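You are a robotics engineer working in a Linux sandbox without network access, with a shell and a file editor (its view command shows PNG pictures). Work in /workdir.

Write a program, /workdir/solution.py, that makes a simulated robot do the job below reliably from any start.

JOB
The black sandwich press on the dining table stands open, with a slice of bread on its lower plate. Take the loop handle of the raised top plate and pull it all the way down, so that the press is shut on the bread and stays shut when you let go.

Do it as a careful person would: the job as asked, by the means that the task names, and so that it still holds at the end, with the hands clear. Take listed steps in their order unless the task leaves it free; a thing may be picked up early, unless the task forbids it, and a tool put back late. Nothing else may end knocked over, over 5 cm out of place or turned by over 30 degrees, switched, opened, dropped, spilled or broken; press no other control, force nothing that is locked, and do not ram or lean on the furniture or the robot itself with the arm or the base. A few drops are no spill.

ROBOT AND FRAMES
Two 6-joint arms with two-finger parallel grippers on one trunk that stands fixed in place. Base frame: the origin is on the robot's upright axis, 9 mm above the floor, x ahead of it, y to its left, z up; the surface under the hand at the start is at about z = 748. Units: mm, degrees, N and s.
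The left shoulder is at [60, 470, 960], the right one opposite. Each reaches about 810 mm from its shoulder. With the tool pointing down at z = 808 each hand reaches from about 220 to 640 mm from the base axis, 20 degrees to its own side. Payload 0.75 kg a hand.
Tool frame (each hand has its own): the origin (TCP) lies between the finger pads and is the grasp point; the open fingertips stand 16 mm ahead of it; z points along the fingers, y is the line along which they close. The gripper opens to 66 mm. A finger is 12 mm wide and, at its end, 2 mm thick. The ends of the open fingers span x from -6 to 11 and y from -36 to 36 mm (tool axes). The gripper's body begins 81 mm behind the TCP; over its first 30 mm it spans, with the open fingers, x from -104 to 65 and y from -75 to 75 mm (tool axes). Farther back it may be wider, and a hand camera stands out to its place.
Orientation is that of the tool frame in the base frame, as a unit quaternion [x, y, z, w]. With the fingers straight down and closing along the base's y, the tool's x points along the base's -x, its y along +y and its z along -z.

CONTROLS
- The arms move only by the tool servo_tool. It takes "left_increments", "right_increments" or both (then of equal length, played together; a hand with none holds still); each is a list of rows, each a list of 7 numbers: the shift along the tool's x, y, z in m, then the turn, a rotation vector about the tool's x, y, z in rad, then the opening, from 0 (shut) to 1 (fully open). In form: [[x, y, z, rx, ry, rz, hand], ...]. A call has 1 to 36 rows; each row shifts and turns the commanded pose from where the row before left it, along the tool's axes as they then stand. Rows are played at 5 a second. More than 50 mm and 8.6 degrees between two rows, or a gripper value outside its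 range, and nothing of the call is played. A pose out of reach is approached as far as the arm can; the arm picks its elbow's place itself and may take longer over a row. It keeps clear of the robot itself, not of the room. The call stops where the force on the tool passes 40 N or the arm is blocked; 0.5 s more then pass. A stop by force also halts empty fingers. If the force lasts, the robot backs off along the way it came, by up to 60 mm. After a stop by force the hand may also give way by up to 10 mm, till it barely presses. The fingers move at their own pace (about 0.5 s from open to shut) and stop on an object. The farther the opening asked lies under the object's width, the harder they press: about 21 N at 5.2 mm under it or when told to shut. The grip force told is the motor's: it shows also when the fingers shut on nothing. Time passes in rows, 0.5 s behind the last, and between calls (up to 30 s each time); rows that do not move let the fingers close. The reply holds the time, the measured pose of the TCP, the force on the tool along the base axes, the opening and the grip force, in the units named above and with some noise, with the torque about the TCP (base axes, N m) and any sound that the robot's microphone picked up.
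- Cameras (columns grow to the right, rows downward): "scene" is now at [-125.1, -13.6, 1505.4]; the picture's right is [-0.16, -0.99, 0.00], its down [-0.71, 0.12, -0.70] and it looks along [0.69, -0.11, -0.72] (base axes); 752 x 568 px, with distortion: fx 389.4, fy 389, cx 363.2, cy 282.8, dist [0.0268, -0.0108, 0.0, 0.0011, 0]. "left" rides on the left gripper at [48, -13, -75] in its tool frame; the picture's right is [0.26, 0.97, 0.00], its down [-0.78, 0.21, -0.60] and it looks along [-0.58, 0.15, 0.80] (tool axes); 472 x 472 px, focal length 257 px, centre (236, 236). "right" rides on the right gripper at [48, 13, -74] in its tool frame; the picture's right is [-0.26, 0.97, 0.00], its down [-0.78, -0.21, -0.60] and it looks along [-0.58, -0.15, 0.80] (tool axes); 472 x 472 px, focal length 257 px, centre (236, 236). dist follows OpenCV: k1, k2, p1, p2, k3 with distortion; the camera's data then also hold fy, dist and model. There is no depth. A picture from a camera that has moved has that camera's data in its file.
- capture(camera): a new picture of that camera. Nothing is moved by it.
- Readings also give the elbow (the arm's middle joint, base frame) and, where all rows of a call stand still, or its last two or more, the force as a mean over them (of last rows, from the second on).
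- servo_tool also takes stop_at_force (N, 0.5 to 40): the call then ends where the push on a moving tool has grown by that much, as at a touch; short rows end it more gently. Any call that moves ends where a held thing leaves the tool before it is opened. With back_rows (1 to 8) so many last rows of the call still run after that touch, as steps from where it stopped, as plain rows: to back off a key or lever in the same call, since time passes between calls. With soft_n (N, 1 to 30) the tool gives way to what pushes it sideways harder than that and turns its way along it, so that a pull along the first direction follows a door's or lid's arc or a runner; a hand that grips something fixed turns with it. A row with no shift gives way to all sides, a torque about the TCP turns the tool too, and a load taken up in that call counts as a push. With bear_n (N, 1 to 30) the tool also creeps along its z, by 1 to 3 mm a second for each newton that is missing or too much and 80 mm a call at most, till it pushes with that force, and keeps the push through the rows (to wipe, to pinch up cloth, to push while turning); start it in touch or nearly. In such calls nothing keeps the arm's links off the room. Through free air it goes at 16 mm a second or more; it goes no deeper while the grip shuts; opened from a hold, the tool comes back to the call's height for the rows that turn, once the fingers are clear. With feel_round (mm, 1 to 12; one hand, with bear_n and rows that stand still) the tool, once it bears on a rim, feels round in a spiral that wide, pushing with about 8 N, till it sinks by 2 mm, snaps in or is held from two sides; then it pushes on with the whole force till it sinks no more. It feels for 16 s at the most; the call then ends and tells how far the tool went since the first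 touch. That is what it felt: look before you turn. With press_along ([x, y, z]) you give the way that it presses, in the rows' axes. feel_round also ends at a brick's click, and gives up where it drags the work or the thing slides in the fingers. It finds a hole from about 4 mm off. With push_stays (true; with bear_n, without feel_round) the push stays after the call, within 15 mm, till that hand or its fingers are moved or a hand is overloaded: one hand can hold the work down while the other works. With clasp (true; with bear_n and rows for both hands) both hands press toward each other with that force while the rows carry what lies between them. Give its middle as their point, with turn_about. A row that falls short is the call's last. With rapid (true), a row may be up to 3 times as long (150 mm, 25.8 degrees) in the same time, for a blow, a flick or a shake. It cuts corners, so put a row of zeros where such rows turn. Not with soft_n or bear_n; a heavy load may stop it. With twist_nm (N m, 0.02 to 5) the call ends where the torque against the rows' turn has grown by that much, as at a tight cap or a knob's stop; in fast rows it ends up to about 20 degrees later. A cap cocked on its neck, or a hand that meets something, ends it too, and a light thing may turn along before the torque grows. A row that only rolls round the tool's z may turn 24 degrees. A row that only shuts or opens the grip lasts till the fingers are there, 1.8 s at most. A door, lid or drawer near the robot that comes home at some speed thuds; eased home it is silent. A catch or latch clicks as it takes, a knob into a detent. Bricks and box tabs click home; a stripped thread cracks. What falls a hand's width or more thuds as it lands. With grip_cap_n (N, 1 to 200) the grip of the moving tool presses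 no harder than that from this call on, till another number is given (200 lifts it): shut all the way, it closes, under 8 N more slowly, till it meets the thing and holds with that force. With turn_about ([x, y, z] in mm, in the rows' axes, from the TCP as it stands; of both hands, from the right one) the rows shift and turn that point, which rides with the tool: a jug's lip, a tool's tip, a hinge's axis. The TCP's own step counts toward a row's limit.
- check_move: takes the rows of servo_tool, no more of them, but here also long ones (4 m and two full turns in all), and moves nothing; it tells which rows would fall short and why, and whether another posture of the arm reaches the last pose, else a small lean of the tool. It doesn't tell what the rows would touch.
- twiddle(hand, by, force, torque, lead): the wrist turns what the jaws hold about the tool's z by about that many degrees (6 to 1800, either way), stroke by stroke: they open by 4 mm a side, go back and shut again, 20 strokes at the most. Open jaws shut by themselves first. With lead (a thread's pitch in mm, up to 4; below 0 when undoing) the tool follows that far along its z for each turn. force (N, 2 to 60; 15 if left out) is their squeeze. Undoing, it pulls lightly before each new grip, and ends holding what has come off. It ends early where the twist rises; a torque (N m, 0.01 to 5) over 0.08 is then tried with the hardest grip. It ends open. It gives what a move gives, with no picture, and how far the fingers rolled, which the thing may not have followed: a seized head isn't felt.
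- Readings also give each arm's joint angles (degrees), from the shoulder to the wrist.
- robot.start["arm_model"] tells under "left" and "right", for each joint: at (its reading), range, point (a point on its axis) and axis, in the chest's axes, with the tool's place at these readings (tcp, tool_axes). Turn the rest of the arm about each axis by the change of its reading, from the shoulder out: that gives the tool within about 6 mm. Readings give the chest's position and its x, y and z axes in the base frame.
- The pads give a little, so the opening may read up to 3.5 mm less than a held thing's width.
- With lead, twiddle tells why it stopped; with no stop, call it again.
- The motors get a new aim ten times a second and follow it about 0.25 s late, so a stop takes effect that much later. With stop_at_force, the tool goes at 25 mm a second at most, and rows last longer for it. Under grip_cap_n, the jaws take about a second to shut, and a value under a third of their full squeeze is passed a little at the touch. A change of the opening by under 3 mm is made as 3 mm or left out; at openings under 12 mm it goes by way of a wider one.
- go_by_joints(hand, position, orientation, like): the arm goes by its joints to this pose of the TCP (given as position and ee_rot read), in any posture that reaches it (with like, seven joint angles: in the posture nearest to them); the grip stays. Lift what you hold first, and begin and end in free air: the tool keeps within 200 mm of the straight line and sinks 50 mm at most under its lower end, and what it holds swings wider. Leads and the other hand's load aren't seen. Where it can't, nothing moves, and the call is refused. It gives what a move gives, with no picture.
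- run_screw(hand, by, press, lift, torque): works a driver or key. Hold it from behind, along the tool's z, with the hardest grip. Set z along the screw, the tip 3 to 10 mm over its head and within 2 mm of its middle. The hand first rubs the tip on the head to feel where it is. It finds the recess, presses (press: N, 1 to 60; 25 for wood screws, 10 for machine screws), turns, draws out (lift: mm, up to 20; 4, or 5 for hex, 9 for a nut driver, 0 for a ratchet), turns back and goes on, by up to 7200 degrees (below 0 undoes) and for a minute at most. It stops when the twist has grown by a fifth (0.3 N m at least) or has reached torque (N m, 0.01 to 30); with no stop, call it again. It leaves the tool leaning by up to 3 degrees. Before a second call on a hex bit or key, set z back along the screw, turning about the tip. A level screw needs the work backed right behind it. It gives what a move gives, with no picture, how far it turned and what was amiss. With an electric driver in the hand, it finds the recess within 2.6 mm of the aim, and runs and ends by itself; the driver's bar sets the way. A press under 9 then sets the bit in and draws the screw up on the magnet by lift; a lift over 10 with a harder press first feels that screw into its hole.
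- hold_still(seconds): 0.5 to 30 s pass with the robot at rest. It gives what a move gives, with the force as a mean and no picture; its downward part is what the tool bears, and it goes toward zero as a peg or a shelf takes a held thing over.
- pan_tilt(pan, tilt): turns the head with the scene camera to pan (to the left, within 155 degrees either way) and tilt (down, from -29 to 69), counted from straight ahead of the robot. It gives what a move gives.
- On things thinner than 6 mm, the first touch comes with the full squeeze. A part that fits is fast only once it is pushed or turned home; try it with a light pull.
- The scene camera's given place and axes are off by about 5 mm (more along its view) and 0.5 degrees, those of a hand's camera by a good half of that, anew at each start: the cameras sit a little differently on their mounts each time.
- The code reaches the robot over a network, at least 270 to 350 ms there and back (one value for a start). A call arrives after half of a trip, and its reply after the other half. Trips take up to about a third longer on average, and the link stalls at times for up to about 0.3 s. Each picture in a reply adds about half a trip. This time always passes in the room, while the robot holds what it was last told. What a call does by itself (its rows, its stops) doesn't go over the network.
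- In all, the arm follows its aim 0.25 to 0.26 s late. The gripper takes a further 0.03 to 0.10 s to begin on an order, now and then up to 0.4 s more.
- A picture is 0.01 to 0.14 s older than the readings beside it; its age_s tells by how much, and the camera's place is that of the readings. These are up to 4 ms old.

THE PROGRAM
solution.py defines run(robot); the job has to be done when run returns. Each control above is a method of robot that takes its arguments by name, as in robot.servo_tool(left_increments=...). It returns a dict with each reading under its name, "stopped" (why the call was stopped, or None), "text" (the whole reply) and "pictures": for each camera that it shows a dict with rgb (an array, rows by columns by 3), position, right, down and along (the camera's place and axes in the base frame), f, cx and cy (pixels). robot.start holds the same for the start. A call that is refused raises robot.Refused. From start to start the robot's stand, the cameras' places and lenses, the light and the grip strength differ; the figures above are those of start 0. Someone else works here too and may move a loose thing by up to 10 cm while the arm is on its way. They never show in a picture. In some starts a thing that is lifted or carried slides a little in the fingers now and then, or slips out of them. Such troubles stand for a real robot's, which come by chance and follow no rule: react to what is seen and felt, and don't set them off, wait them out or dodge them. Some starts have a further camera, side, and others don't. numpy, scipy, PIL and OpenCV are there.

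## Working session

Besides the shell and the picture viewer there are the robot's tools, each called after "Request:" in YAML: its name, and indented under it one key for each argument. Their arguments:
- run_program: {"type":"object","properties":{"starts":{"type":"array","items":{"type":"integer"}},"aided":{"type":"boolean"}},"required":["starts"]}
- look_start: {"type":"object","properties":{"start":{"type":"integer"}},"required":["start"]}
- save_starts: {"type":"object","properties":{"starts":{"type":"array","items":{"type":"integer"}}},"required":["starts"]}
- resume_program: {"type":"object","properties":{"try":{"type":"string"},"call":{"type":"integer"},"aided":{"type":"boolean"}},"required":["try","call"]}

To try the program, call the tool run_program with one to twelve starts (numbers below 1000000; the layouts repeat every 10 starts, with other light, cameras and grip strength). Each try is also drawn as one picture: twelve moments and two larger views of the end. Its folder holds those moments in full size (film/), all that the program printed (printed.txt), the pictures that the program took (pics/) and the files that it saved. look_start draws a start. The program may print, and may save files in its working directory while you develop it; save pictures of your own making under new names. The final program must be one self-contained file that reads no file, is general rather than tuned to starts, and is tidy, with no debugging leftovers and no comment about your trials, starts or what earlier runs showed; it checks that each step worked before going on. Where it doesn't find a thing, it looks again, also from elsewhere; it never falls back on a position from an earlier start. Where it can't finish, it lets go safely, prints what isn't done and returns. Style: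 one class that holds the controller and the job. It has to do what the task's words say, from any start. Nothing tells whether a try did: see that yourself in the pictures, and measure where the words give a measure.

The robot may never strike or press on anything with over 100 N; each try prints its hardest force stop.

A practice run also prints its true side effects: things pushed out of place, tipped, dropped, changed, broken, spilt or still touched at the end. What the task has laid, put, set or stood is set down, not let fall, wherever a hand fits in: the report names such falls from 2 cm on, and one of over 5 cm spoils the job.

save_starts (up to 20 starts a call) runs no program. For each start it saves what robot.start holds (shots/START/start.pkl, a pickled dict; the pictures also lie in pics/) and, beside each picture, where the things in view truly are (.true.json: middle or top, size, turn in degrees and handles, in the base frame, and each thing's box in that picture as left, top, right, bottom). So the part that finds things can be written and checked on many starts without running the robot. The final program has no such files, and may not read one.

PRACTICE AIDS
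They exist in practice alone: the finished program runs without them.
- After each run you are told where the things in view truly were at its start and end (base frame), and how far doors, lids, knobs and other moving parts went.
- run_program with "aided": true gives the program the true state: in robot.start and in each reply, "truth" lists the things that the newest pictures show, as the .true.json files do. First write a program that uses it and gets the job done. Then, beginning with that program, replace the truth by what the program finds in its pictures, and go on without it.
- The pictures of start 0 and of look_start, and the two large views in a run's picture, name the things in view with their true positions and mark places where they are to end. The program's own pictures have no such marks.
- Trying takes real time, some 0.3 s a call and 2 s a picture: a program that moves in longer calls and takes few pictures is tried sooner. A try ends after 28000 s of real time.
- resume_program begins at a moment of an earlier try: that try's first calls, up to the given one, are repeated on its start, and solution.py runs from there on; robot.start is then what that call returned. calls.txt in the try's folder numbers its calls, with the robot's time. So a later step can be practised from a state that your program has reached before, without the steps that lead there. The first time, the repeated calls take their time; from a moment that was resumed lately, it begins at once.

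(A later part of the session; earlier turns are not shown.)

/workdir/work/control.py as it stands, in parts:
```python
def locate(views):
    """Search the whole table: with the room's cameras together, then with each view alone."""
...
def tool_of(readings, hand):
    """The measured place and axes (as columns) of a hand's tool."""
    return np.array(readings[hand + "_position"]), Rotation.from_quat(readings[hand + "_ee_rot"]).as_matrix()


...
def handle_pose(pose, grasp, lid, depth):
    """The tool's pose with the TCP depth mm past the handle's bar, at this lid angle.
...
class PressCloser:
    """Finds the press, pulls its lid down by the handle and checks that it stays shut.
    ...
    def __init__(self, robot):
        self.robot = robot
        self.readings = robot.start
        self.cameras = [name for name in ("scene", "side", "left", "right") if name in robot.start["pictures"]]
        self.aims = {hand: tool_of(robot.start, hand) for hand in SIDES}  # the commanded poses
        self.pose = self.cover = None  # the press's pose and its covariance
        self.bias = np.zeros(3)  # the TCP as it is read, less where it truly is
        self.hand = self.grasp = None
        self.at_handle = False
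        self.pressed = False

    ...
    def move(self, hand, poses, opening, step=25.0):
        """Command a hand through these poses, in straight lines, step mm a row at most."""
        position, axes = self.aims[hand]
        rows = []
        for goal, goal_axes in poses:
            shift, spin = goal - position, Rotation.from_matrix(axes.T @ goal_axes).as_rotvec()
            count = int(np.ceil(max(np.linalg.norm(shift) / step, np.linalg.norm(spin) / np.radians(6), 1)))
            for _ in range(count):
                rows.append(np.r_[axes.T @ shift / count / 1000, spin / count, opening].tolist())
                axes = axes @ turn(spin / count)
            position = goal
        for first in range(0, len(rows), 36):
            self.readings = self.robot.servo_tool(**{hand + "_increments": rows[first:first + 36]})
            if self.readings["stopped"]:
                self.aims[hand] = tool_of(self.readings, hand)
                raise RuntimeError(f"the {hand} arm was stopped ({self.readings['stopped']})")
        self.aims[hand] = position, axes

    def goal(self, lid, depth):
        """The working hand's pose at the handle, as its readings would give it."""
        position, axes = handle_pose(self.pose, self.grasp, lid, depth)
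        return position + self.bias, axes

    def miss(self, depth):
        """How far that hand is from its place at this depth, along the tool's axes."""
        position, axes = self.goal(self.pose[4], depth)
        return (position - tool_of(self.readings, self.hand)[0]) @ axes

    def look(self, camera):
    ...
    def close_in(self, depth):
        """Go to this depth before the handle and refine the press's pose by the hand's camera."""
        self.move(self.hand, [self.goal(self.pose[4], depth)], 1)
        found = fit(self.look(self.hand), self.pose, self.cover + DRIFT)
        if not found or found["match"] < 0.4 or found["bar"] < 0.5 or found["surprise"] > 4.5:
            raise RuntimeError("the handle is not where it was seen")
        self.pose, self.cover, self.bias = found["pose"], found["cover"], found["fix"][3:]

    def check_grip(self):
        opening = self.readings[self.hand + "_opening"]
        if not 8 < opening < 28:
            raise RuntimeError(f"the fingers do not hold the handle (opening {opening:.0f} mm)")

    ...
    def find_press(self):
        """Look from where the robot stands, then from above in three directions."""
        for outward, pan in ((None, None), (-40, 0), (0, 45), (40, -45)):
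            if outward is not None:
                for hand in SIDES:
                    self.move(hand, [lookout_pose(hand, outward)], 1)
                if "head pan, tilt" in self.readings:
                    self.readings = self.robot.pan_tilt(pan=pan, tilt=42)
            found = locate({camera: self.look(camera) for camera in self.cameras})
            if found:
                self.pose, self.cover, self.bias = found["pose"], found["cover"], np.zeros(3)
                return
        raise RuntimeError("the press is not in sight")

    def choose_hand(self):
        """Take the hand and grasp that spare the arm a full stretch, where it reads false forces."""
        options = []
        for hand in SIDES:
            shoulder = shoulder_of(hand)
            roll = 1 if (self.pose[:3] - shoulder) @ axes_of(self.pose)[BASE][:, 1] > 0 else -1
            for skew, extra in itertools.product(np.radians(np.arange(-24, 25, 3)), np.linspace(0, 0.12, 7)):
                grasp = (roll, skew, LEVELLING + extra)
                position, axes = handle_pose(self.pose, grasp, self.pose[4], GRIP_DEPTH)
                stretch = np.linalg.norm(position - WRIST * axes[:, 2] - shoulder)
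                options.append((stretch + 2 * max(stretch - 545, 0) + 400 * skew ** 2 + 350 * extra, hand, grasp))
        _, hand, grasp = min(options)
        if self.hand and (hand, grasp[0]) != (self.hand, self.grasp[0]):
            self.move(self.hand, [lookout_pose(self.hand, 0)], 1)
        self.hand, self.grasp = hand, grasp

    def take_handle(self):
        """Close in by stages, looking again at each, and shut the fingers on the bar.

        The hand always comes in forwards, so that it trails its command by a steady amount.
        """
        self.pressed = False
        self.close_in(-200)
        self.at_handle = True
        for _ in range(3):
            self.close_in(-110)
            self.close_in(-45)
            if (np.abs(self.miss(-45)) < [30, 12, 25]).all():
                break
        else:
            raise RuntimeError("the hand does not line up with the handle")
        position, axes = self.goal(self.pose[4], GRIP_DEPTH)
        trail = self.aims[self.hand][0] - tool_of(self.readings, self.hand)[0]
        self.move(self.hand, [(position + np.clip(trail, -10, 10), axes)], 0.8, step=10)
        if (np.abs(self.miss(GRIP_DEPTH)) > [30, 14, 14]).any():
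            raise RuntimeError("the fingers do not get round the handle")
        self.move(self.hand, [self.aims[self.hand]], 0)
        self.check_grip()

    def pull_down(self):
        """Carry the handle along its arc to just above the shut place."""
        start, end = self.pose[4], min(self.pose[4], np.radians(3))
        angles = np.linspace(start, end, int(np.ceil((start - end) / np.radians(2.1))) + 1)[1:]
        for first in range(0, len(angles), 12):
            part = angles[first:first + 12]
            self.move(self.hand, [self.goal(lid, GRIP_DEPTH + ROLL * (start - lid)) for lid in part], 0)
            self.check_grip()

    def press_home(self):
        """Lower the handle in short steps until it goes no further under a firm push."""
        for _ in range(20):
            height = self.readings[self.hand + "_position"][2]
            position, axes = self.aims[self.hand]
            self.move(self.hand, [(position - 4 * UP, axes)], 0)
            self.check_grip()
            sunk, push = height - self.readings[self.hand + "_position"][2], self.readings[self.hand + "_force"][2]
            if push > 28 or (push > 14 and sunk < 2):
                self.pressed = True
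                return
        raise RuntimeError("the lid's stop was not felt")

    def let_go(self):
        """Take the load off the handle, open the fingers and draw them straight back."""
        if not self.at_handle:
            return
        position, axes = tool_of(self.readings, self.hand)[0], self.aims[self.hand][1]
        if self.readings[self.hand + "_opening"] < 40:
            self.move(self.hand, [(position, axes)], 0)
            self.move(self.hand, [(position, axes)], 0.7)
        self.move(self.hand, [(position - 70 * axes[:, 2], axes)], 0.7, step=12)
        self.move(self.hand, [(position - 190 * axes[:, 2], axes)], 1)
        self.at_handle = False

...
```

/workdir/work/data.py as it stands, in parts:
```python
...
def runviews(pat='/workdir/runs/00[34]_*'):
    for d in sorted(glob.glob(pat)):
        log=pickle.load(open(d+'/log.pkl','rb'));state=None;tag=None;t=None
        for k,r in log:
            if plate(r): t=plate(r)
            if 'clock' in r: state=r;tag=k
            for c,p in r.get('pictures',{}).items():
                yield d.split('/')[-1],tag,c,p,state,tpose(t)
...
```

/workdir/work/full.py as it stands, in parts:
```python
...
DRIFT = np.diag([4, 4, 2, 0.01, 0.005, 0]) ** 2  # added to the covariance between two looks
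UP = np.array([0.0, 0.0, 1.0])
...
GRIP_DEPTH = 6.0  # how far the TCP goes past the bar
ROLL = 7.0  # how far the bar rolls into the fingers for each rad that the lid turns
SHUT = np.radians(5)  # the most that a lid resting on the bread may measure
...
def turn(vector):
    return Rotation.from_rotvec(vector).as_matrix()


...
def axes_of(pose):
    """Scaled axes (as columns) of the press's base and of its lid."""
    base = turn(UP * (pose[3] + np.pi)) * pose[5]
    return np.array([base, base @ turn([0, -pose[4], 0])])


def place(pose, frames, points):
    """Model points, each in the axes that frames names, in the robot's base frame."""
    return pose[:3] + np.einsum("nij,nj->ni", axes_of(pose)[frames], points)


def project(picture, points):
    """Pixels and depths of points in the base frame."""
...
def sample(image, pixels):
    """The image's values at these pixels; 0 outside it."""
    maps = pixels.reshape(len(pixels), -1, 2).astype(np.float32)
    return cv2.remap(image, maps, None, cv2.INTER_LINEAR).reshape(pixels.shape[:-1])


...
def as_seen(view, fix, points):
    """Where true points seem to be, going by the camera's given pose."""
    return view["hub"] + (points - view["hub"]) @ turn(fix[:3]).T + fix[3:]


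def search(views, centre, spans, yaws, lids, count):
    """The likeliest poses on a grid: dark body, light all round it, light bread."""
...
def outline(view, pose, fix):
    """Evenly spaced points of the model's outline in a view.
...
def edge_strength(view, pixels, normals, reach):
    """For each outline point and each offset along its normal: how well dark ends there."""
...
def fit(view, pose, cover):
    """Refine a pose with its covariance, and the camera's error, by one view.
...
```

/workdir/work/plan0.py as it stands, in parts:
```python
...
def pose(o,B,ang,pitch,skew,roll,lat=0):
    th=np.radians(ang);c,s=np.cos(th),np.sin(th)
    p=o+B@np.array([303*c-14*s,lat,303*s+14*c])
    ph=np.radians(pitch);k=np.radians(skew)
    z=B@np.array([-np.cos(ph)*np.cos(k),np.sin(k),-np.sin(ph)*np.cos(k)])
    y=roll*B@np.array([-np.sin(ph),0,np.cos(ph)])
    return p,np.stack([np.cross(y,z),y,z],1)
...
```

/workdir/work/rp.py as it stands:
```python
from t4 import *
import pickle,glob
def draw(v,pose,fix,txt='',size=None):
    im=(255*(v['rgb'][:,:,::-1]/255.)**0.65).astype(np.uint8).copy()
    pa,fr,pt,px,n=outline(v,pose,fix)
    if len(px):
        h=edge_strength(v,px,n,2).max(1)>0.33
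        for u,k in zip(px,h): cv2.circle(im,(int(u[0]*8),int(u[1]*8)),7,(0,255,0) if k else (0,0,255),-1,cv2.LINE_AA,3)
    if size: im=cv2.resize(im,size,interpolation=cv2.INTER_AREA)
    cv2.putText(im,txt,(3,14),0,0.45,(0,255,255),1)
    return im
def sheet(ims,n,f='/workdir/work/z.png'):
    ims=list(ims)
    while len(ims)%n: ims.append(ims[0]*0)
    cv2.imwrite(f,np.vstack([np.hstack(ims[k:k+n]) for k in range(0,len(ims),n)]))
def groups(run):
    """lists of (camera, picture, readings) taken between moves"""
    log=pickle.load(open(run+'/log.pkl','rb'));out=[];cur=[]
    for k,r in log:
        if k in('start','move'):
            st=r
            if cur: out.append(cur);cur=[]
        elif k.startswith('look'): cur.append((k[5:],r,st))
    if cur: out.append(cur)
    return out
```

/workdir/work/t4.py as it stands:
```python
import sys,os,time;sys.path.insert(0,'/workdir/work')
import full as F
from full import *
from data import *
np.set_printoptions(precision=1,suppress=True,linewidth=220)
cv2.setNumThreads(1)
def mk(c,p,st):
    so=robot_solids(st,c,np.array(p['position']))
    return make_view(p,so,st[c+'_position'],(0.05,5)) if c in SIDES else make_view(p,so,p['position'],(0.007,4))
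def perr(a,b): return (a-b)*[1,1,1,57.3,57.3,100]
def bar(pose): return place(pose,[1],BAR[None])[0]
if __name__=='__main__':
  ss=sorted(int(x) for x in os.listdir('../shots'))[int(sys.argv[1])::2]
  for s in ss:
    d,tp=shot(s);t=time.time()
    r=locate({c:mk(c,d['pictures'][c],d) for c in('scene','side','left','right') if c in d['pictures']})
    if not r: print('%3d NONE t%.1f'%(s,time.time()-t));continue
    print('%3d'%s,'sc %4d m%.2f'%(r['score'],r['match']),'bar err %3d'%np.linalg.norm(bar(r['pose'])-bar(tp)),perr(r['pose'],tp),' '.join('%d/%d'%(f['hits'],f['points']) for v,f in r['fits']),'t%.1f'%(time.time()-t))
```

View /workdir/runs/011_start34/film.png

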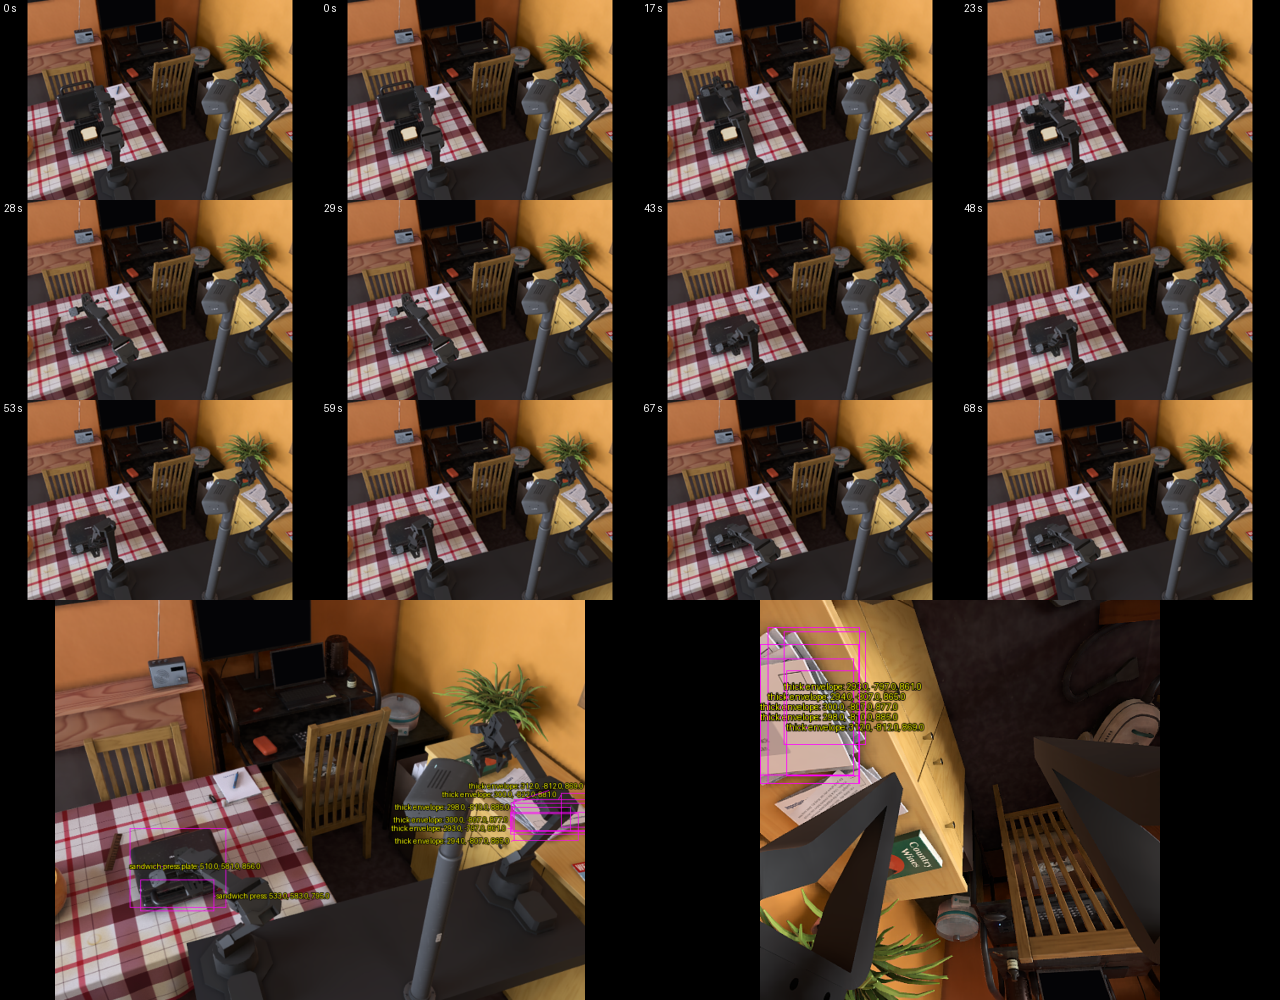

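```bash
cd /workdir/work; python3 - <<'E'
s=open('control.py').read()
a=s.index('    def pull_down');b=s.index('    def let_go')
s=s[:a]+'''    def pull_down(self):
        """Swing the lid to just above its shut place.

        Let go halfway, it would slam. So the pull goes on after a stop, and a lid that
        stays blocked is raised again.
        """
        for _ in range(3):
            try:
                self.swing(min(self.pose[4], np.radians(3)))
                return
            except RuntimeError:
                self.check_grip()
        self.swing(self.pose[4])
        raise RuntimeError("the lid does not go down")

    def press_home(self):
        """Lower the handle in short steps until the push rises or the hand stays behind."""
        pushes, trails = [], []
        for _ in range(18):
            position, axes = self.aims[self.hand]
            pushes.append(self.readings[self.hand + "_force"][2])
            trails.append(self.readings[self.hand + "_position"][2] - position[2])
            if pushes[-1] > min(pushes) + 10 or trails[-1] > min(trails) + 6:
                self.pressed = True
                return
            self.move(self.hand, [(position - 4 * UP, axes)], 0)
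            self.check_grip()
        raise RuntimeError("the lid's stop was not felt")

'''+s[b:]
s=s.replace('''    def check_grip(self):''','''    def swing(self, end):
        """Carry the held handle along its arc, from where it is to this lid angle."""
        raised = self.pose[4]

        def holding(lid):
            return self.goal(lid, GRIP_DEPTH + CREEP * (raised - lid))

        aim = self.aims[self.hand][0]
        start = min(np.linspace(0, raised, 100), key=lambda lid: np.linalg.norm(holding(lid)[0] - aim))
        angles = np.linspace(start, end, int(np.ceil(abs(end - start) / np.radians(2.1))) + 1)[1:]
        for first in range(0, len(angles), 12):
            self.move(self.hand, [holding(lid) for lid in angles[first:first + 12]], 0)
            self.check_grip()

    def check_grip(self):''')
open('control.py','w').write(s)
v=open('vision.py').read().replace('ROLL = 7.0','CREEP = 7.0');open('vision.py','w').write(v)
E
cat vision.py control.py > full.py
cat > probe.py <<'E'


np.set_printoptions(precision=1, suppress=True, linewidth=220)
def run(robot):
    c = PressCloser(robot)
    h = "left"
    def show(tag):
        r = c.readings; p, R = tool_of(r, h)
        print(tag, p, "aim-meas", c.aims[h][0] - p, np.degrees(Rotation.from_matrix(R.T @ c.aims[h][1]).as_rotvec()), r[h + "_force"], r["stopped"], [l for l in r["text"].split("\n") if not l.startswith(("left", "right", "chest", "clock", "head"))])
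    def go(tag, pose, step=25):
        try: c.move(h, [pose], 1, step)
        except RuntimeError as e: print("  EXC", e)
        show(tag)
    ax = turn([0, np.radians(100), 0])
    A = (np.array([520., 470, 1330]), ax)
    go("A", A)
    go("far", (A[0] + [290, 0, 0], ax), 12)
    go("A", A)
    go("back", (A[0] - [60, 0, 0], ax)); go("A", A)
    c.readings = robot.servo_tool(left_increments=[[0, 0, -0.005, 0, 0, 0, 1]] * 20, stop_at_force=3)
    c.aims[h] = tool_of(c.readings, h); show("stop")
    go("back", (A[0] - [60, 0, 0], ax)); go("A", A)
    for pan in (0, 45, -45):
        r = robot.pan_tilt(pan=pan, tilt=42); print(sorted(r), r["head pan, tilt"], robot.capture(camera="scene")["pictures"]["scene"]["position"])
E
cat full.py probe.py > ../solution.py
```

```text
(no output)
```

Request:
run_program:
  starts: [0]
  aided: true

```text
start 0: the program ran to its end; ended at 25 s after 14 calls; force stops 0; side effects: none; picture: runs/012_start0/film.png
truly, at the start (base frame, mm): sandwich press plate middle [610.0, -83.0, 954.0], turned to 100.0 degrees (shut 0.0, open 100.0)
truly, at the end (base frame, mm): sandwich press plate middle [610.0, -83.0, 954.0], turned to 100.0 degrees (shut 0.0, open 100.0)
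truly, parts that move: sandwich press plate turns from 0 (shut) to 100 (open) degrees: 100 at the start, 100 to 100 on the way, 100 at the end
A [ 514.   468.6 1334.1] aim-meas [ 6.   1.4 -4.1] [-0.2  0.  -0.3] [-0.2, -1.8, 6.5] None []
far [ 706.2  469.9 1329.2] aim-meas [103.8   0.1   0.8] [-0.1 -0.4 -0.3] [-11.7, 0.0, -5.1] None []
A [ 423.5  470.  1324.1] aim-meas [96.5  0.   5.9] [-0.1 -0.4 -0.3] [8.9, 2.2, 8.1] None []
back [ 360.9  469.9 1327.6] aim-meas [99.1  0.1  2.4] [-0.1 -0.1 -0.2] [7.5, 2.0, 8.3] None []
A [ 413.8  469.  1325. ] aim-meas [106.2   1.    5. ] [-0.2 -0.3 -0.1] [-7.0, -2.0, -9.1] None []
stop [ 413.7  469.  1324.8] aim-meas [0. 0. 0.] [0. 0. 0.] [-2.6, 0.9, -2.0] stopped in row 3 (left hand): the force on the tool changed by as much as was asked; the commanded pose now lies on the row's line, as far along as the tool got ["stopped in row 3 (left hand): the force on the tool changed by as much as was asked; the commanded pose now lies on the row's line, as far along as the tool got"]
back [ 455.1  468.7 1333.5] aim-meas [ 4.9  1.3 -3.5] [0. 0. 0.] [-8.2, 1.0, -8.8] None []
A [ 514.9  468.  1333.2] aim-meas [ 5.1  2.  -3.2] [-0.2  0.   0.1] [-9.8, -1.8, -9.3] None []
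['chest axes', 'chest position', 'clock', 'head pan, tilt', 'left_ee_rot', 'left_elbow', 'left_force', 'left_gripper_force', 'left_joint angles', 'left_opening', 'left_position', 'left_torque', 'pictures', 'right_ee_rot', 'right_elbow', 'right_force', 'right_gripper_force', 'right_joint angles', 'right_opening', 'right_position', 'right_torque', 'stopped', 'text', 'truth'] [0.1, 42.0] [-120.8    0.1 1511. ]
['chest axes', 'chest position', 'clock', 'head pan, tilt', 'left_ee_rot', 'left_elbow', 'left_force', 'left_gripper_force', 'left_joint angles', 'left_opening', 'left_position', 'left_torque', 'pictures', 'right_ee_rot', 'right_elbow', 'right_force', 'right_gripper_force', 'right_joint angles', 'right_opening', 'right_position', 'right_torque', 'stopped', 'text', 'truth'] [45.0, 42.0] [-146.1   61.1 1511. ]
['chest axes', 'chest position', 'clock', 'head pan, tilt', 'left_ee_rot', 'left_elbow', 'left_force', 'left_gripper_force', 'left_joint angles', 'left_opening', 'left_position', 'left_torque', 'pictures', 'right_ee_rot', 'right_elbow', 'right_force', 'right_gripper_force', 'right_joint angles', 'right_opening', 'right_position', 'right_torque', 'stopped', 'text', 'truth'] [-45.0, 42.0] [-146.1  -61.  1511.1]
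```

```bash
cd /workdir/work; python3 - <<'E'
s=open('control.py').read()
s=s.replace('''            if self.readings["stopped"]:
                self.aims[hand] = tool_of(self.readings, hand)
                raise RuntimeError(f"the {hand} arm was stopped ({self.readings['stopped']})")
        self.aims[hand] = position, axes
''','''            if self.readings["stopped"]:
                break
        reached, reached_axes = self.aims[hand] = tool_of(self.readings, hand)
        if self.readings["stopped"]:
            raise RuntimeError(self.readings["stopped"])
        if np.linalg.norm(reached - position) > 40 or Rotation.from_matrix(axes.T @ reached_axes).magnitude() > 0.2:
            raise RuntimeError(f"the {hand} arm fell short of its goal")
        self.aims[hand] = position, axes
''')
s=s.replace('''        """The working hand's pose at the handle, as its readings would give it."""
        position, axes = handle_pose(self.pose, self.grasp, lid, depth)
        return position + self.bias, axes
''','''        """The command that brings the working hand to this pose at the handle."""
        position, axes = handle_pose(self.pose, self.grasp, lid, depth)
        return position + self.bias + self.trail, axes
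''')
s=s.replace('''        position, axes = self.goal(self.pose[4], depth)
        return (position - tool_of(self.readings, self.hand)[0]) @ axes
''','''        position, axes = handle_pose(self.pose, self.grasp, self.pose[4], depth)
        return (position + self.bias - tool_of(self.readings, self.hand)[0]) @ axes
''')
s=s.replace('''        self.hand = self.grasp = None''','''        self.trail = np.zeros(3)  # the TCP as it is commanded, less as it is read
        self.hand = self.grasp = None''')
s=s.replace('''            self.close_in(-45)
''','''            self.close_in(-45)
            self.trail = self.aims[self.hand][0] - tool_of(self.readings, self.hand)[0]
''')
s=s.replace('''        position, axes = self.goal(self.pose[4], GRIP_DEPTH)
        trail = self.aims[self.hand][0] - tool_of(self.readings, self.hand)[0]
        self.move(self.hand, [(position + np.clip(trail, -10, 10), axes)], 0.8, step=10)
''','''        self.move(self.hand, [self.goal(self.pose[4], GRIP_DEPTH)], 0.8, step=10)
''')
s=s.replace('''        self.hand, self.grasp = hand, grasp
''','''        self.hand, self.grasp = hand, grasp
        self.bias, self.trail = np.zeros(3), np.zeros(3)
''')
s=s.replace('self.pose, self.cover, self.bias = found["pose"], found["cover"], np.zeros(3)','self.pose, self.cover = found["pose"], found["cover"]')
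open('control.py','w').write(s)
E
cat vision.py control.py > full.py
cat > t6.py <<'E'
from rp import *
rng=np.random.default_rng(int(sys.argv[1]))
runs=sorted(glob.glob('../runs/010_*')+glob.glob('../runs/011_*'))[int(sys.argv[1])::2]
out=[]
for run in runs:
    G=groups(run)
    r=locate({c:mk(c,p,st) for c,p,st in G[0]});pose,cov=r['pose'],r['cover']
    V=[(mk(*g[0]),g[0]) for g in G[1:4]]
    chain=[(pose,cov)]
    for v,_ in V:
        f=fit(v,pose,cov+DRIFT);pose,cov=f['pose'],f['cover'];chain.append((pose,cov))
    ref=bar(pose)+f['fix'][3:];refpose=pose;refh=pose[:3]+f['fix'][3:];c,_,st=V[-1][1];R=tool_of(st,c)[1]
    for k in range(3):
        for t in range(14):
            d=rng.uniform(15,100);a=rng.uniform(0,6.28);yw=rng.normal(0,0.1)*(t%2)
            pose,cov=chain[k];pose=pose+[d*np.cos(a),d*np.sin(a),0,yw,0,0];res=[];ok=True
            for v,_ in V[k:]:
                f=fit(v,pose,cov+DRIFT)
                if not f or f['match']<0.4 or f['bar']<0.5 or f['surprise']>4.5: ok=False;break
                pose,cov=f['pose'],f['cover'];res.append('m%.2f b%.2f s%.1f e%s'%(f['match'],f['bar'],f['surprise'],((bar(pose)+f['fix'][3:]-ref)@R).round()))
            out.append((ok,len(res)))
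            if res: print(run[8:],'stage',k,'d %3d yaw %3d'%(d,np.degrees(yw)),'PASS' if ok else 'caught later',res[-1],'hinge',(pose[:3]+f['fix'][3:]-refh).round() if ok else '','yaw %.0f'%np.degrees(pose[3]-refpose[3]))
print(len(out),'passed',sum(o for o,_ in out),'rejected at once',sum(n==0 for _,n in out))
E
(OMP_NUM_THREADS=1 python3 t6.py 0 > a0.txt 2>&1 &  OMP_NUM_THREADS=1 python3 t6.py 1 > a1.txt 2>&1; wait); tail -qn1 a0.txt a1.txt; cat a0.txt a1.txt | python3 -c "
import sys,re,numpy as np
n=0
for l in sys.stdin:
    m=re.search(r' e\[(.*?)\]',l)
    if m:
        e=np.abs([float(x) for x in m.group(1).split()])
        if 'PASS' in l and (e>[40,8,10]).any(): print(l.rstrip()[:150]);n+=1
print(n)"
```

```text
294 passed 173 rejected at once 110
294 passed 180 rejected at once 110
010_start30 stage 0 d  69 yaw   0 PASS m0.47 b0.76 s1.6 e[-62.  -1.  18.] hinge [ 7. 64. -2.] yaw -0
010_start30 stage 0 d  66 yaw   0 PASS m0.81 b1.00 s1.4 e[ 61.   1. -15.] hinge [ -6. -62.  -1.] yaw -0
010_start30 stage 0 d  94 yaw   0 PASS m0.84 b0.99 s1.9 e[ 86.   1. -24.] hinge [ -7. -90.   6.] yaw 1
010_start30 stage 0 d  98 yaw   1 PASS m0.83 b1.00 s2.0 e[ 65.   1. -15.] hinge [ -6. -68.  -6.] yaw 1
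010_start30 stage 0 d  73 yaw   0 PASS m0.80 b0.95 s3.3 e[-31.  -0.  11.] hinge [ 3. 34. -7.] yaw -1
010_start30 stage 1 d  82 yaw  -3 PASS m0.42 b0.71 s0.9 e[-70.  -4.  24.] hinge [13. 77.  1.] yaw -3
010_start30 stage 1 d  64 yaw  -1 PASS m0.71 b0.91 s3.0 e[-46.  -1.  15.] hinge [ 6. 51. -2.] yaw -2
010_start32 stage 0 d  62 yaw  -5 PASS m0.77 b0.98 s1.3 e[ 65.   2. -17.] hinge [ -8. -61.   3.] yaw -5
010_start32 stage 0 d  80 yaw   0 PASS m0.45 b0.71 s1.8 e[-69.  -0.  13.] hinge [ 3. 70. -2.] yaw 0
010_start32 stage 2 d  57 yaw   0 PASS m0.56 b0.79 s2.8 e[-51.  -2.  13.] hinge [ 8. 52.  1.] yaw -0
010_start32 stage 2 d  58 yaw   0 PASS m0.73 b0.97 s2.2 e[ 59.   0. -10.] hinge [ -3. -60.   1.] yaw 0
010_start32 stage 2 d  64 yaw   6 PASS m0.42 b0.67 s2.6 e[-70.  -0.  11.] hinge [ 3. 63.  1.] yaw 6
010_start34 stage 0 d  82 yaw   0 PASS m0.95 b1.00 s1.8 e[82.  1.  4.] hinge [-4. 82.  1.] yaw -0
010_start34 stage 0 d  57 yaw   0 PASS m0.50 b0.51 s1.7 e[-58.   0.  -2.] hinge [  5. -58.  -0.] yaw -0
010_start34 stage 0 d  64 yaw   3 PASS m0.86 b0.91 s3.1 e[57.  0.  0.] hinge [-1. 53.  3.] yaw 3
010_start34 stage 1 d  73 yaw   0 PASS m0.56 b0.58 s2.9 e[-61.   2.   1.] hinge [ 11. -62.   1.] yaw 1
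010_start34 stage 1 d  76 yaw   0 PASS m0.95 b1.00 s1.4 e[82.  0.  4.] hinge [-7. 82. -0.] yaw -0
010_start34 stage 1 d  42 yaw   1 PASS m0.87 b0.92 s2.5 e[57.  0.  2.] hinge [-3. 54.  1.] yaw 2
010_start34 stage 1 d  45 yaw   0 PASS m0.87 b0.92 s1.5 e[58.  0.  3.] hinge [-6. 57. -1.] yaw 0
010_start34 stage 1 d  62 yaw   3 PASS m0.95 b1.00 s2.6 e[81. -0.  1.] hinge [-7. 77.  1.] yaw 3
010_start34 stage 2 d  65 yaw   0 PASS m0.59 b0.58 s3.2 e[-50.  -1.  -3.] hinge [  2. -50.  -1.] yaw -0
010_start34 stage 2 d  55 yaw  -2 PASS m0.95 b1.00 s2.8 e[80.  2.  6.] hinge [-4. 82.  1.] yaw -2
010_start34 stage 2 d  48 yaw   0 PASS m0.87 b0.92 s2.0 e[56.  1.  4.] hinge [-3. 56.  0.] yaw 0
010_start34 stage 2 d  69 yaw  -4 PASS m0.52 b0.53 s2.1 e[-60.  -2.  -7.] hinge [  0. -56.  -0.] yaw -4
010_start36 stage 0 d  94 yaw   0 PASS m0.79 b0.86 s2.6 e[ 54.  -0. -13.] hinge [ 1. 57.  7.] yaw -1
010_start36 stage 0 d  85 yaw   0 PASS m0.85 b0.97 s1.5 e[ 82.  -1. -20.] hinge [-2. 85.  4.] yaw -1
010_start36 stage 0 d  81 yaw  -2 PASS m0.80 b0.87 s1.8 e[ 57.   0. -12.] hinge [-0. 62.  4.] yaw -3
010_start36 stage 1 d  60 yaw   0 PASS m0.56 b0.69 s2.3 e[-58.   0.  13.] hinge [ -0. -59.  -2.] yaw -0
010_start36 stage 1 d  67 yaw   0 PASS m0.54 b0.68 s2.2 e[-65.   1.  15.] hinge [  1. -67.  -1.] yaw -0
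010_start36 stage 1 d  74 yaw   5 PASS m0.84 b0.96 s2.1 e[ 81.  -3. -24.] hinge [-7. 79.  3.] yaw 4
010_start38 stage 0 d  96 yaw   0 PASS m0.78 b1.00 s0.9 e[111.   2.  -6.] hinge [-75. -82.  -1.] yaw -0
010_start38 stage 0 d  85 yaw  -9 PASS m0.78 b0.98 s2.2 e[109.   6. -16.] hinge [-72. -70.   1.] yaw -9
010_start38 stage 0 d  57 yaw   4 PASS m0.67 b0.79 s1.2 e[-47.   1.   0.] hinge [24. 36. -0.] yaw 3
010_start38 stage 0 d  63 yaw   0 PASS m0.67 b0.78 s0.8 e[-45.  -1.   2.] hinge [30. 34.  0.] yaw -0
010_start38 stage 0 d  58 yaw   3 PASS m0.87 b0.97 s1.1 e[64. -0. -1.] hinge [-44. -52.  -1.] yaw 3
010_start38 stage 1 d  70 yaw   7 PASS m0.64 b0.72 s2.5 e[-47.   3.  -4.] hinge [16. 37. -1.] yaw 7
010_start38 stage 1 d  47 yaw   0 PASS m0.84 b0.95 s1.3 e[42.  1. -3.] hinge [-28. -30.  -0.] yaw -1
010_start38 stage 1 d  71 yaw   0 PASS m0.53 b0.69 s1.8 e[-61.  -2.   5.] hinge [43. 44.  1.] yaw -0
010_start38 stage 2 d  72 yaw  -5 PASS m0.87 b1.00 s2.3 e[79.  3. -8.] hinge [-51. -54.   0.] yaw -5
010_start38 stage 2 d  64 yaw   0 PASS m0.54 b0.70 s1.4 e[-61.  -1.   4.] hinge [41. 46.  0.] yaw -0
010_start38 stage 2 d  47 yaw   0 PASS m0.67 b0.78 s1.1 e[-45.  -1.   3.] hinge [30. 34.  0.] yaw -0
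011_start33 stage 1 d  43 yaw  -4 PASS m0.68 b0.86 s2.3 e[-23.  -2.  11.] hinge [ 5. 30.  1.] yaw -5
011_start33 stage 1 d  55 yaw   0 PASS m0.46 b0.76 s3.0 e[-36.  -1.  11.] hinge [ 2. 37.  4.] yaw -0
011_start33 stage 1 d  58 yaw   0 PASS m0.40 b0.66 s3.3 e[-51.  -1.  16.] hinge [ 2. 54.  3.] yaw -0
011_start33 stage 2 d  54 yaw   0 PASS m0.69 b0.98 s2.2 e[ 51.   1. -17.] hinge [ -2. -53.  -0.] yaw 0
011_start33 stage 2 d  50 yaw   0 PASS m0.42 b0.73 s3.5 e[-44.  -2.  15.] hinge [ 2. 46.  2.] yaw -0
011_start35 stage 0 d  40 yaw -10 PASS m0.85 b0.99 s2.4 e[ 45.   2. -11.] hinge [-30. -21.   0.] yaw -9
011_start35 stage 0 d  77 yaw   0 PASS m0.88 b1.00 s1.7 e[ 72.   0. -11.] hinge [-56. -48.  -0.] yaw 0
011_start35 stage 0 d  66 yaw   4 PASS m0.54 b0.73 s2.2 e[-52.  -1.   7.] hinge [37. 31.  3.] yaw 4
011_start35 stage 0 d  46 yaw   0 PASS m0.61 b0.81 s1.3 e[-43.  -1.   8.] hinge [34. 28.  1.] yaw 0
011_start35 stage 0 d  87 yaw  -6 PASS m0.89 b0.99 s1.9 e[ 87.   3. -20.] hinge [-66. -50.   0.] yaw -6
011_start35 stage 1 d  70 yaw   0 PASS m0.44 b0.64 s2.3 e[-71.   0.  10.] hinge [51. 49. -1.] yaw 1
011_start35 stage 1 d  69 yaw   0 PASS m0.54 b0.74 s3.0 e[-53.   0.   8.] hinge [38. 37. -1.] yaw 0
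011_start35 stage 2 d  40 yaw   0 PASS m0.81 b0.98 s1.7 e[46. -0. -7.] hinge [-35. -31.   0.] yaw -0
011_start35 stage 2 d  32 yaw  -5 PASS m0.86 b0.99 s1.7 e[43.  1. -8.] hinge [-30. -25.  -0.] yaw -5
011_start35 stage 2 d  61 yaw   3 PASS m0.88 b1.00 s4.2 e[48. -1. -4.] hinge [-37. -39.   0.] yaw 4
011_start35 stage 2 d  75 yaw   0 PASS m0.89 b1.00 s4.1 e[70. -0. -9.] hinge [-52. -50.   0.] yaw 1
010_start31 stage 0 d  53 yaw  -1 PASS m0.60 b0.77 s1.0 e[-45.  -2.  11.] hinge [ 6. 47.  4.] yaw -1
010_start31 stage 0 d  32 yaw   0 PASS m0.58 b0.74 s0.8 e[-50.  -1.  12.] hinge [ 2. 51. -1.] yaw 1
010_start31 stage 0 d  96 yaw   0 PASS m0.80 b0.94 s1.4 e[ 47.   1. -12.] hinge [ -3. -50.  -5.] yaw 1
010_start31 stage 0 d  38 yaw   1 PASS m0.58 b0.74 s0.9 e[-50.  -1.  11.] hinge [ 3. 49.  2.] yaw 2
010_start31 stage 1 d  84 yaw   0 PASS m0.81 b0.94 s2.0 e[ 47.   2. -12.] hinge [ -7. -49.  -4.] yaw 0
010_start31 stage 1 d  80 yaw  -6 PASS m0.42 b0.58 s0.8 e[-76.  -5.  26.] hinge [14. 86.  1.] yaw -6
010_start31 stage 2 d  46 yaw   2 PASS m0.45 b0.64 s2.8 e[-66.   1.  12.] hinge [-1. 63. -1.] yaw 3
010_start31 stage 2 d  68 yaw   0 PASS m0.80 b0.96 s3.1 e[ 45.  -0. -11.] hinge [ -2. -48.   1.] yaw 1
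010_start31 stage 2 d  61 yaw  -8 PASS m0.47 b0.71 s1.0 e[-59.  -4.  23.] hinge [15. 72.  0.] yaw -8
010_start31 stage 2 d  35 yaw   0 PASS m0.52 b0.71 s1.2 e[-56.  -1.  13.] hinge [ 3. 57. -0.] yaw 1
010_start31 stage 2 d  86 yaw   0 PASS m0.82 b0.99 s1.4 e[ 71.   2. -20.] hinge [ -8. -73.  -0.] yaw 0
010_start33 stage 1 d  98 yaw   0 PASS m0.53 b1.00 s2.3 e[ 99.   1. -37.] hinge [  -0. -106.    1.] yaw 0
010_start33 stage 1 d  55 yaw  -9 PASS m0.59 b0.75 s4.0 e[-16.  -4.  13.] hinge [12. 28.  3.] yaw -9
010_start33 stage 1 d  66 yaw  11 PASS m0.62 b0.91 s3.4 e[ 69.  -3. -19.] hinge [ 13. -82.   4.] yaw 11
010_start33 stage 1 d  66 yaw   0 PASS m0.52 b0.69 s3.3 e[-31.  -2.  13.] hinge [ 1. 35.  2.] yaw -2
010_start33 stage 2 d  60 yaw   0 PASS m0.60 b0.92 s2.9 e[ 72.   0. -26.] hinge [  1. -77.   2.] yaw 0
010_start33 stage 2 d  37 yaw  -9 PASS m0.58 b0.74 s3.9 e[-15.  -3.  12.] hinge [ 7. 28.  1.] yaw -8
010_start35 stage 0 d  92 yaw  -5 PASS m0.77 b0.99 s2.0 e[ 79.   2. -25.] hinge [-60. -50.   2.] yaw -4
010_start35 stage 0 d  96 yaw  -5 PASS m0.76 b1.00 s2.0 e[ 88.   2. -28.] hinge [-69. -55.   1.] yaw -4
010_start35 stage 1 d  62 yaw   0 PASS m0.85 b0.99 s1.4 e[ 64.   0. -17.] hinge [-50. -44.   0.] yaw 0
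010_start35 stage 2 d  56 yaw   0 PASS m0.85 b0.99 s3.8 e[ 50.   0. -15.] hinge [-41. -32.  -0.] yaw -0
010_start35 stage 2 d  40 yaw   5 PASS m0.52 b0.72 s1.8 e[-43.   1.   7.] hinge [25. 29.  0.] yaw 5
010_start35 stage 2 d  46 yaw   0 PASS m0.83 b0.99 s1.5 e[ 49.   0. -13.] hinge [-38. -33.   0.] yaw 0
010_start35 stage 2 d  52 yaw   0 PASS m0.85 b1.00 s1.7 e[ 50.   0. -13.] hinge [-39. -34.   0.] yaw 0
010_start37 stage 0 d  98 yaw   3 PASS m0.41 b0.50 s2.2 e[-88.  -1.  18.] hinge [-0. 91.  5.] yaw 2
010_start37 stage 0 d  75 yaw   0 PASS m0.55 b0.61 s1.6 e[-67.  -2.  16.] hinge [ 2. 69.  2.] yaw -0
010_start37 stage 0 d  61 yaw  11 PASS m0.61 b0.74 s3.3 e[-49.   4.   5.] hinge [-13.  53.  -9.] yaw 9
010_start37 stage 0 d  97 yaw   0 PASS m0.43 b0.51 s2.4 e[-85.  -3.  19.] hinge [ 3. 87.  7.] yaw -0
010_start37 stage 0 d  99 yaw   0 PASS m0.71 b1.00 s2.0 e[ 63.   1. -13.] hinge [  0. -64.  -6.] yaw -0
010_start37 stage 1 d  50 yaw   0 PASS m0.75 b0.99 s1.8 e[ 49.   1. -10.] hinge [  1. -50.  -3.] yaw -0
010_start37 stage 1 d  58 yaw   0 PASS m0.63 b0.74 s1.7 e[-53.  -0.  12.] hinge [-1. 55. -1.] yaw 0
010_start37 stage 1 d  50 yaw  -3 PASS m0.53 b0.59 s0.8 e[-22.  27. -39.] hinge [-50.  10.  -3.] yaw -3
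010_start37 stage 1 d  69 yaw   0 PASS m0.56 b0.61 s1.5 e[ 11.  28. -50.] hinge [-53. -23.  -3.] yaw -0
010_start37 stage 1 d  48 yaw  10 PASS m0.62 b0.75 s3.0 e[-47.   4.   3.] hinge [-9. 51. -1.] yaw 9
010_start37 stage 2 d  79 yaw   4 PASS m0.74 b0.99 s3.7 e[ 66.  -0. -13.] hinge [  3. -65.  -2.] yaw 3
010_start37 stage 2 d  83 yaw   0 PASS m0.45 b0.51 s4.3 e[ 61. -18.  19.] hinge [ 34. -54.   3.] yaw 1
010_start37 stage 2 d  90 yaw   7 PASS m0.48 b0.57 s3.9 e[-78.   1.  18.] hinge [-2. 83.  0.] yaw 6
010_start39 stage 0 d  75 yaw   0 PASS m0.85 b1.00 s1.8 e[ 95.  -2. -20.] hinge [-12.  96.  -2.] yaw 1
010_start39 stage 0 d  89 yaw   4 PASS m0.81 b0.94 s2.0 e[ 81.  -2. -21.] hinge [-9. 79.  6.] yaw 4
010_start39 stage 0 d  63 yaw   0 PASS m0.57 b0.72 s1.3 e[-41.   1.  11.] hinge [  7. -43.   1.] yaw 1
010_start39 stage 1 d  79 yaw   2 PASS m0.84 b0.95 s2.2 e[ 81.  -1. -19.] hinge [-8. 81.  3.] yaw 2
010_start39 stage 1 d  81 yaw   2 PASS m0.77 b0.91 s2.3 e[ 60.  -2. -14.] hinge [-11.  58.  -3.] yaw 2
010_start39 stage 2 d  73 yaw  -6 PASS m0.83 b0.94 s3.0 e[ 81.   2. -10.] hinge [-1. 88.  1.] yaw -6
010_start39 stage 2 d  86 yaw   0 PASS m0.83 b1.00 s3.2 e[ 94.  -1. -18.] hinge [-7. 96.  1.] yaw -0
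011_start34 stage 0 d  64 yaw  -2 PASS m0.60 b0.78 s1.6 e[-66.  -1.   3.] hinge [-8. 68. -2.] yaw -2
011_start34 stage 0 d  76 yaw   0 PASS m0.54 b0.74 s3.7 e[-74.  -2.   4.] hinge [-2. 75.  5.] yaw -0
011_start34 stage 1 d  39 yaw   0 PASS m0.66 b0.83 s1.8 e[-58.  -0.   3.] hinge [-4. 58.  1.] yaw -0
011_start34 stage 1 d  88 yaw   0 PASS m0.50 b0.62 s3.0 e[-93.  -2.  -2.] hinge [-13.  92.   1.] yaw -0
011_start34 stage 1 d  46 yaw   0 PASS m0.66 b0.83 s1.5 e[-58.  -0.   3.] hinge [-6. 58. -1.] yaw -0
011_start34 stage 2 d  88 yaw  -3 PASS m0.46 b0.66 s3.6 e[-69.  31. -31.] hinge [-51.  67. -17.] yaw -3
011_start34 stage 2 d  78 yaw   5 PASS m0.78 b1.00 s4.0 e[59. -1. -2.] hinge [  6. -64.  -0.] yaw 5
011_start34 stage 2 d  85 yaw   0 PASS m0.77 b0.96 s3.4 e[70.  0. -4.] hinge [  7. -70.   1.] yaw 1
011_start34 stage 2 d  67 yaw   1 PASS m0.79 b1.00 s1.7 e[57.  0. -3.] hinge [  4. -58.   0.] yaw 1
011_start34 stage 2 d  65 yaw   0 PASS m0.79 b0.97 s3.6 e[53.  0. -3.] hinge [  6. -53.   1.] yaw 0
011_start34 stage 2 d  89 yaw   0 PASS m0.51 b0.63 s1.5 e[-93.  -2.   1.] hinge [-10.  93.   2.] yaw -0
011_start38 stage 0 d  93 yaw   0 PASS m0.40 b0.71 s1.9 e[-72.  -2.   3.] hinge [51. 52.  3.] yaw -1
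011_start38 stage 0 d  97 yaw   0 PASS m0.53 b0.82 s2.4 e[-50.   1.   2.] hinge [25. 43. -4.] yaw 0
011_start38 stage 0 d  44 yaw   0 PASS m0.53 b0.82 s1.2 e[-48.  -0.   2.] hinge [29. 39. -1.] yaw 0
011_start38 stage 0 d  51 yaw  -1 PASS m0.66 b0.99 s1.5 e[49. -0. -3.] hinge [-28. -38.   2.] yaw -1
011_start38 stage 1 d  72 yaw   0 PASS m0.62 b1.00 s1.3 e[80.  0. -3.] hinge [-50. -62.   1.] yaw -0
011_start38 stage 1 d  58 yaw   0 PASS m0.65 b1.00 s2.3 e[58. -0. -3.] hinge [-34. -47.   2.] yaw 0
011_start38 stage 2 d  87 yaw  -5 PASS m0.60 b0.88 s3.1 e[-67.  -1.   7.] hinge [53. 54. -2.] yaw -6
011_start38 stage 2 d  54 yaw   0 PASS m0.65 b1.00 s1.0 e[58.  0. -2.] hinge [-37. -44.  -0.] yaw -0
011_start38 stage 2 d  97 yaw  -7 PASS m0.44 b0.72 s2.4 e[ 53. -14.  95.] hinge [ 48. -93.  -9.] yaw -7
121
```

```bash
cd /workdir/work; cat > t7.py <<'E'
from rp import *
import collections
def cross(v,f):
    pa,fr,pt,px,n=outline(v,f['pose'],f['fix']);h=edge_strength(v,px,n,2).max(1)>0.33
    m=(pa==1)|(pa==2)
    return '%d/%d'%(h[m].sum(),m.sum())
for run in sorted(glob.glob('../runs/009_*')+glob.glob('../runs/010_*')+glob.glob('../runs/011_*')):
    G=groups(run);pose=None;o=[]
    for g in G[:-1]:
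        if len(g)>1:
            r=locate({c:mk(c,p,st) for c,p,st in g})
            if r: pose,cov=r['pose'],r['cover'];o.append('|')
        else:
            v=mk(*g[0]);f=fit(v,pose,cov+DRIFT);pose,cov=f['pose'],f['cover'];o.append(cross(v,f))
    print(run[8:],*o)
E
cat > t8.py <<'E'
from rp import *
import collections
rng=np.random.default_rng(0)
runs=collections.OrderedDict()
for run,tag,c,p,st,tp in runviews(): runs.setdefault(run,[]).append((tag,c,p,st,tp))
for run,L in runs.items():
    V={c:mk(c,p,st) for tag,c,p,st,tp in L if tag=='start'}
    r=locate(V)
    if not r: continue
    o=[];sh=[]
    for tag,c,p,st,tp in L:
        if tag=='far' and c in('scene','side'):
            f=next((f for v,f in r['fits'] if v is V[c]),None)
            if not f: continue
            v=mk(c,p,st);pa,fr,pt,px,n=outline(v,f['pose'],f['fix'])
            a,b=(edge_strength(w,px,n,2).max(1) for w in(V[c],v))
            k=a>0.5;o.append('%s %d/%d'%(c,(b[k]>0.25).sum(),k.sum()))
            for d in(-80,-40,-20,20,40,80):
                q=f['pose'].copy();q[:3]+=d*axes_of(q)[0][:,1]
                px2=project(v,as_seen(v,f['fix'],place(q,fr,pt)))[0];kk=k&(sample(v['free'],px2+4*n)>.99)&(sample(v['free'],px2-4*n)>.99)
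                sh.append((edge_strength(v,px2,n,2).max(1)[kk]>0.25).mean())
    print(run,o,np.round(np.array(sh)*100))
E
(OMP_NUM_THREADS=1 python3 t7.py > a0.txt 2>&1 &  OMP_NUM_THREADS=1 python3 t8.py > a1.txt 2>&1; wait); cat a0.txt a1.txt
```

```text
009_start0 | 11/11 14/14 17/17
009_start10 | 10/11 14/14 17/17
009_start142 | 12/12 14/14 18/18
010_start30 | 11/11 13/13 17/17
010_start31 | 11/11 8/15 18/18 19/19 19/19 18/18 | 11/11 14/14 17/17
010_start32 | 11/11 14/14 17/17
010_start33 | 13/13 14/14 17/17
010_start34 | 5/9 3/16 9/20
010_start35 | 12/12 14/14 17/17
010_start36 | 6/11 0/15 19/20
010_start37 | 6/6 8/8 11/11
010_start38 | 12/12 15/15 18/18
010_start39 | 1/12 2/14 15/17
011_start33 | 12/16 15/15 17/19 | 3/3 5/5 14/14
011_start34 | 9/9 12/13 15/16 | 6/6 8/8 13/13
011_start35 | 12/12 14/14 17/17 | 3/3 6/6 9/9
011_start38 | 12/12 17/17 21/22 | 3/3 4/4 12/13
Traceback (most recent call last):
  File "/workdir/work/t8.py", line 8, in <module>
    r=locate(V)
  File "/workdir/work/full.py", line 311, in locate
    cover = ROUGH + np.diag([35, 35, 0, 0.05, 0, 0]) ** 2 * (names[0] in SIDES)
                                                             ~~~~~^^^
IndexError: list index out of range
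```

```bash
cd /workdir/work; sed -i 's/    r=locate(V)/    r=V and locate(V)/' t8.py; OMP_NUM_THREADS=1 python3 t8.py
```

```text
004_start20 ['scene 39/39', 'side 61/61'] [60. 57. 65. 60. 58. 48.  0. 14. 25. 25. 18.  5.]
004_start22 ['scene 27/28'] [82. 87. 88. 89. 76. 44.]
004_start23 ['scene 98/98', 'side 104/107'] [21. 16. 34. 32. 17.  7. 28. 38. 44. 65. 55. 17.]
004_start24 ['scene 62/62', 'side 150/150'] [13. 27. 32. 33. 26. 18. 32. 41. 45. 54. 35. 22.]
004_start25 ['scene 70/71', 'side 53/53'] [18. 28. 32. 33. 26. 12. 40. 51. 55. 62. 59. 49.]
004_start26 ['scene 30/30', 'side 33/33'] [40. 73. 83. 78. 71. 31.  0. 25. 21. 19. 12.  0.]
004_start27 ['scene 116/116'] [24. 41. 49. 67. 45. 26.]
004_start28 ['scene 62/64', 'side 24/24'] [15. 20. 20. 19. 20.  9. 15. 41. 89. 50. 42. 25.]
004_start29 ['scene 85/87', 'side 19/20'] [22. 44. 51. 47. 39. 10.  0. 11. 21. 10. 10.  0.]
```

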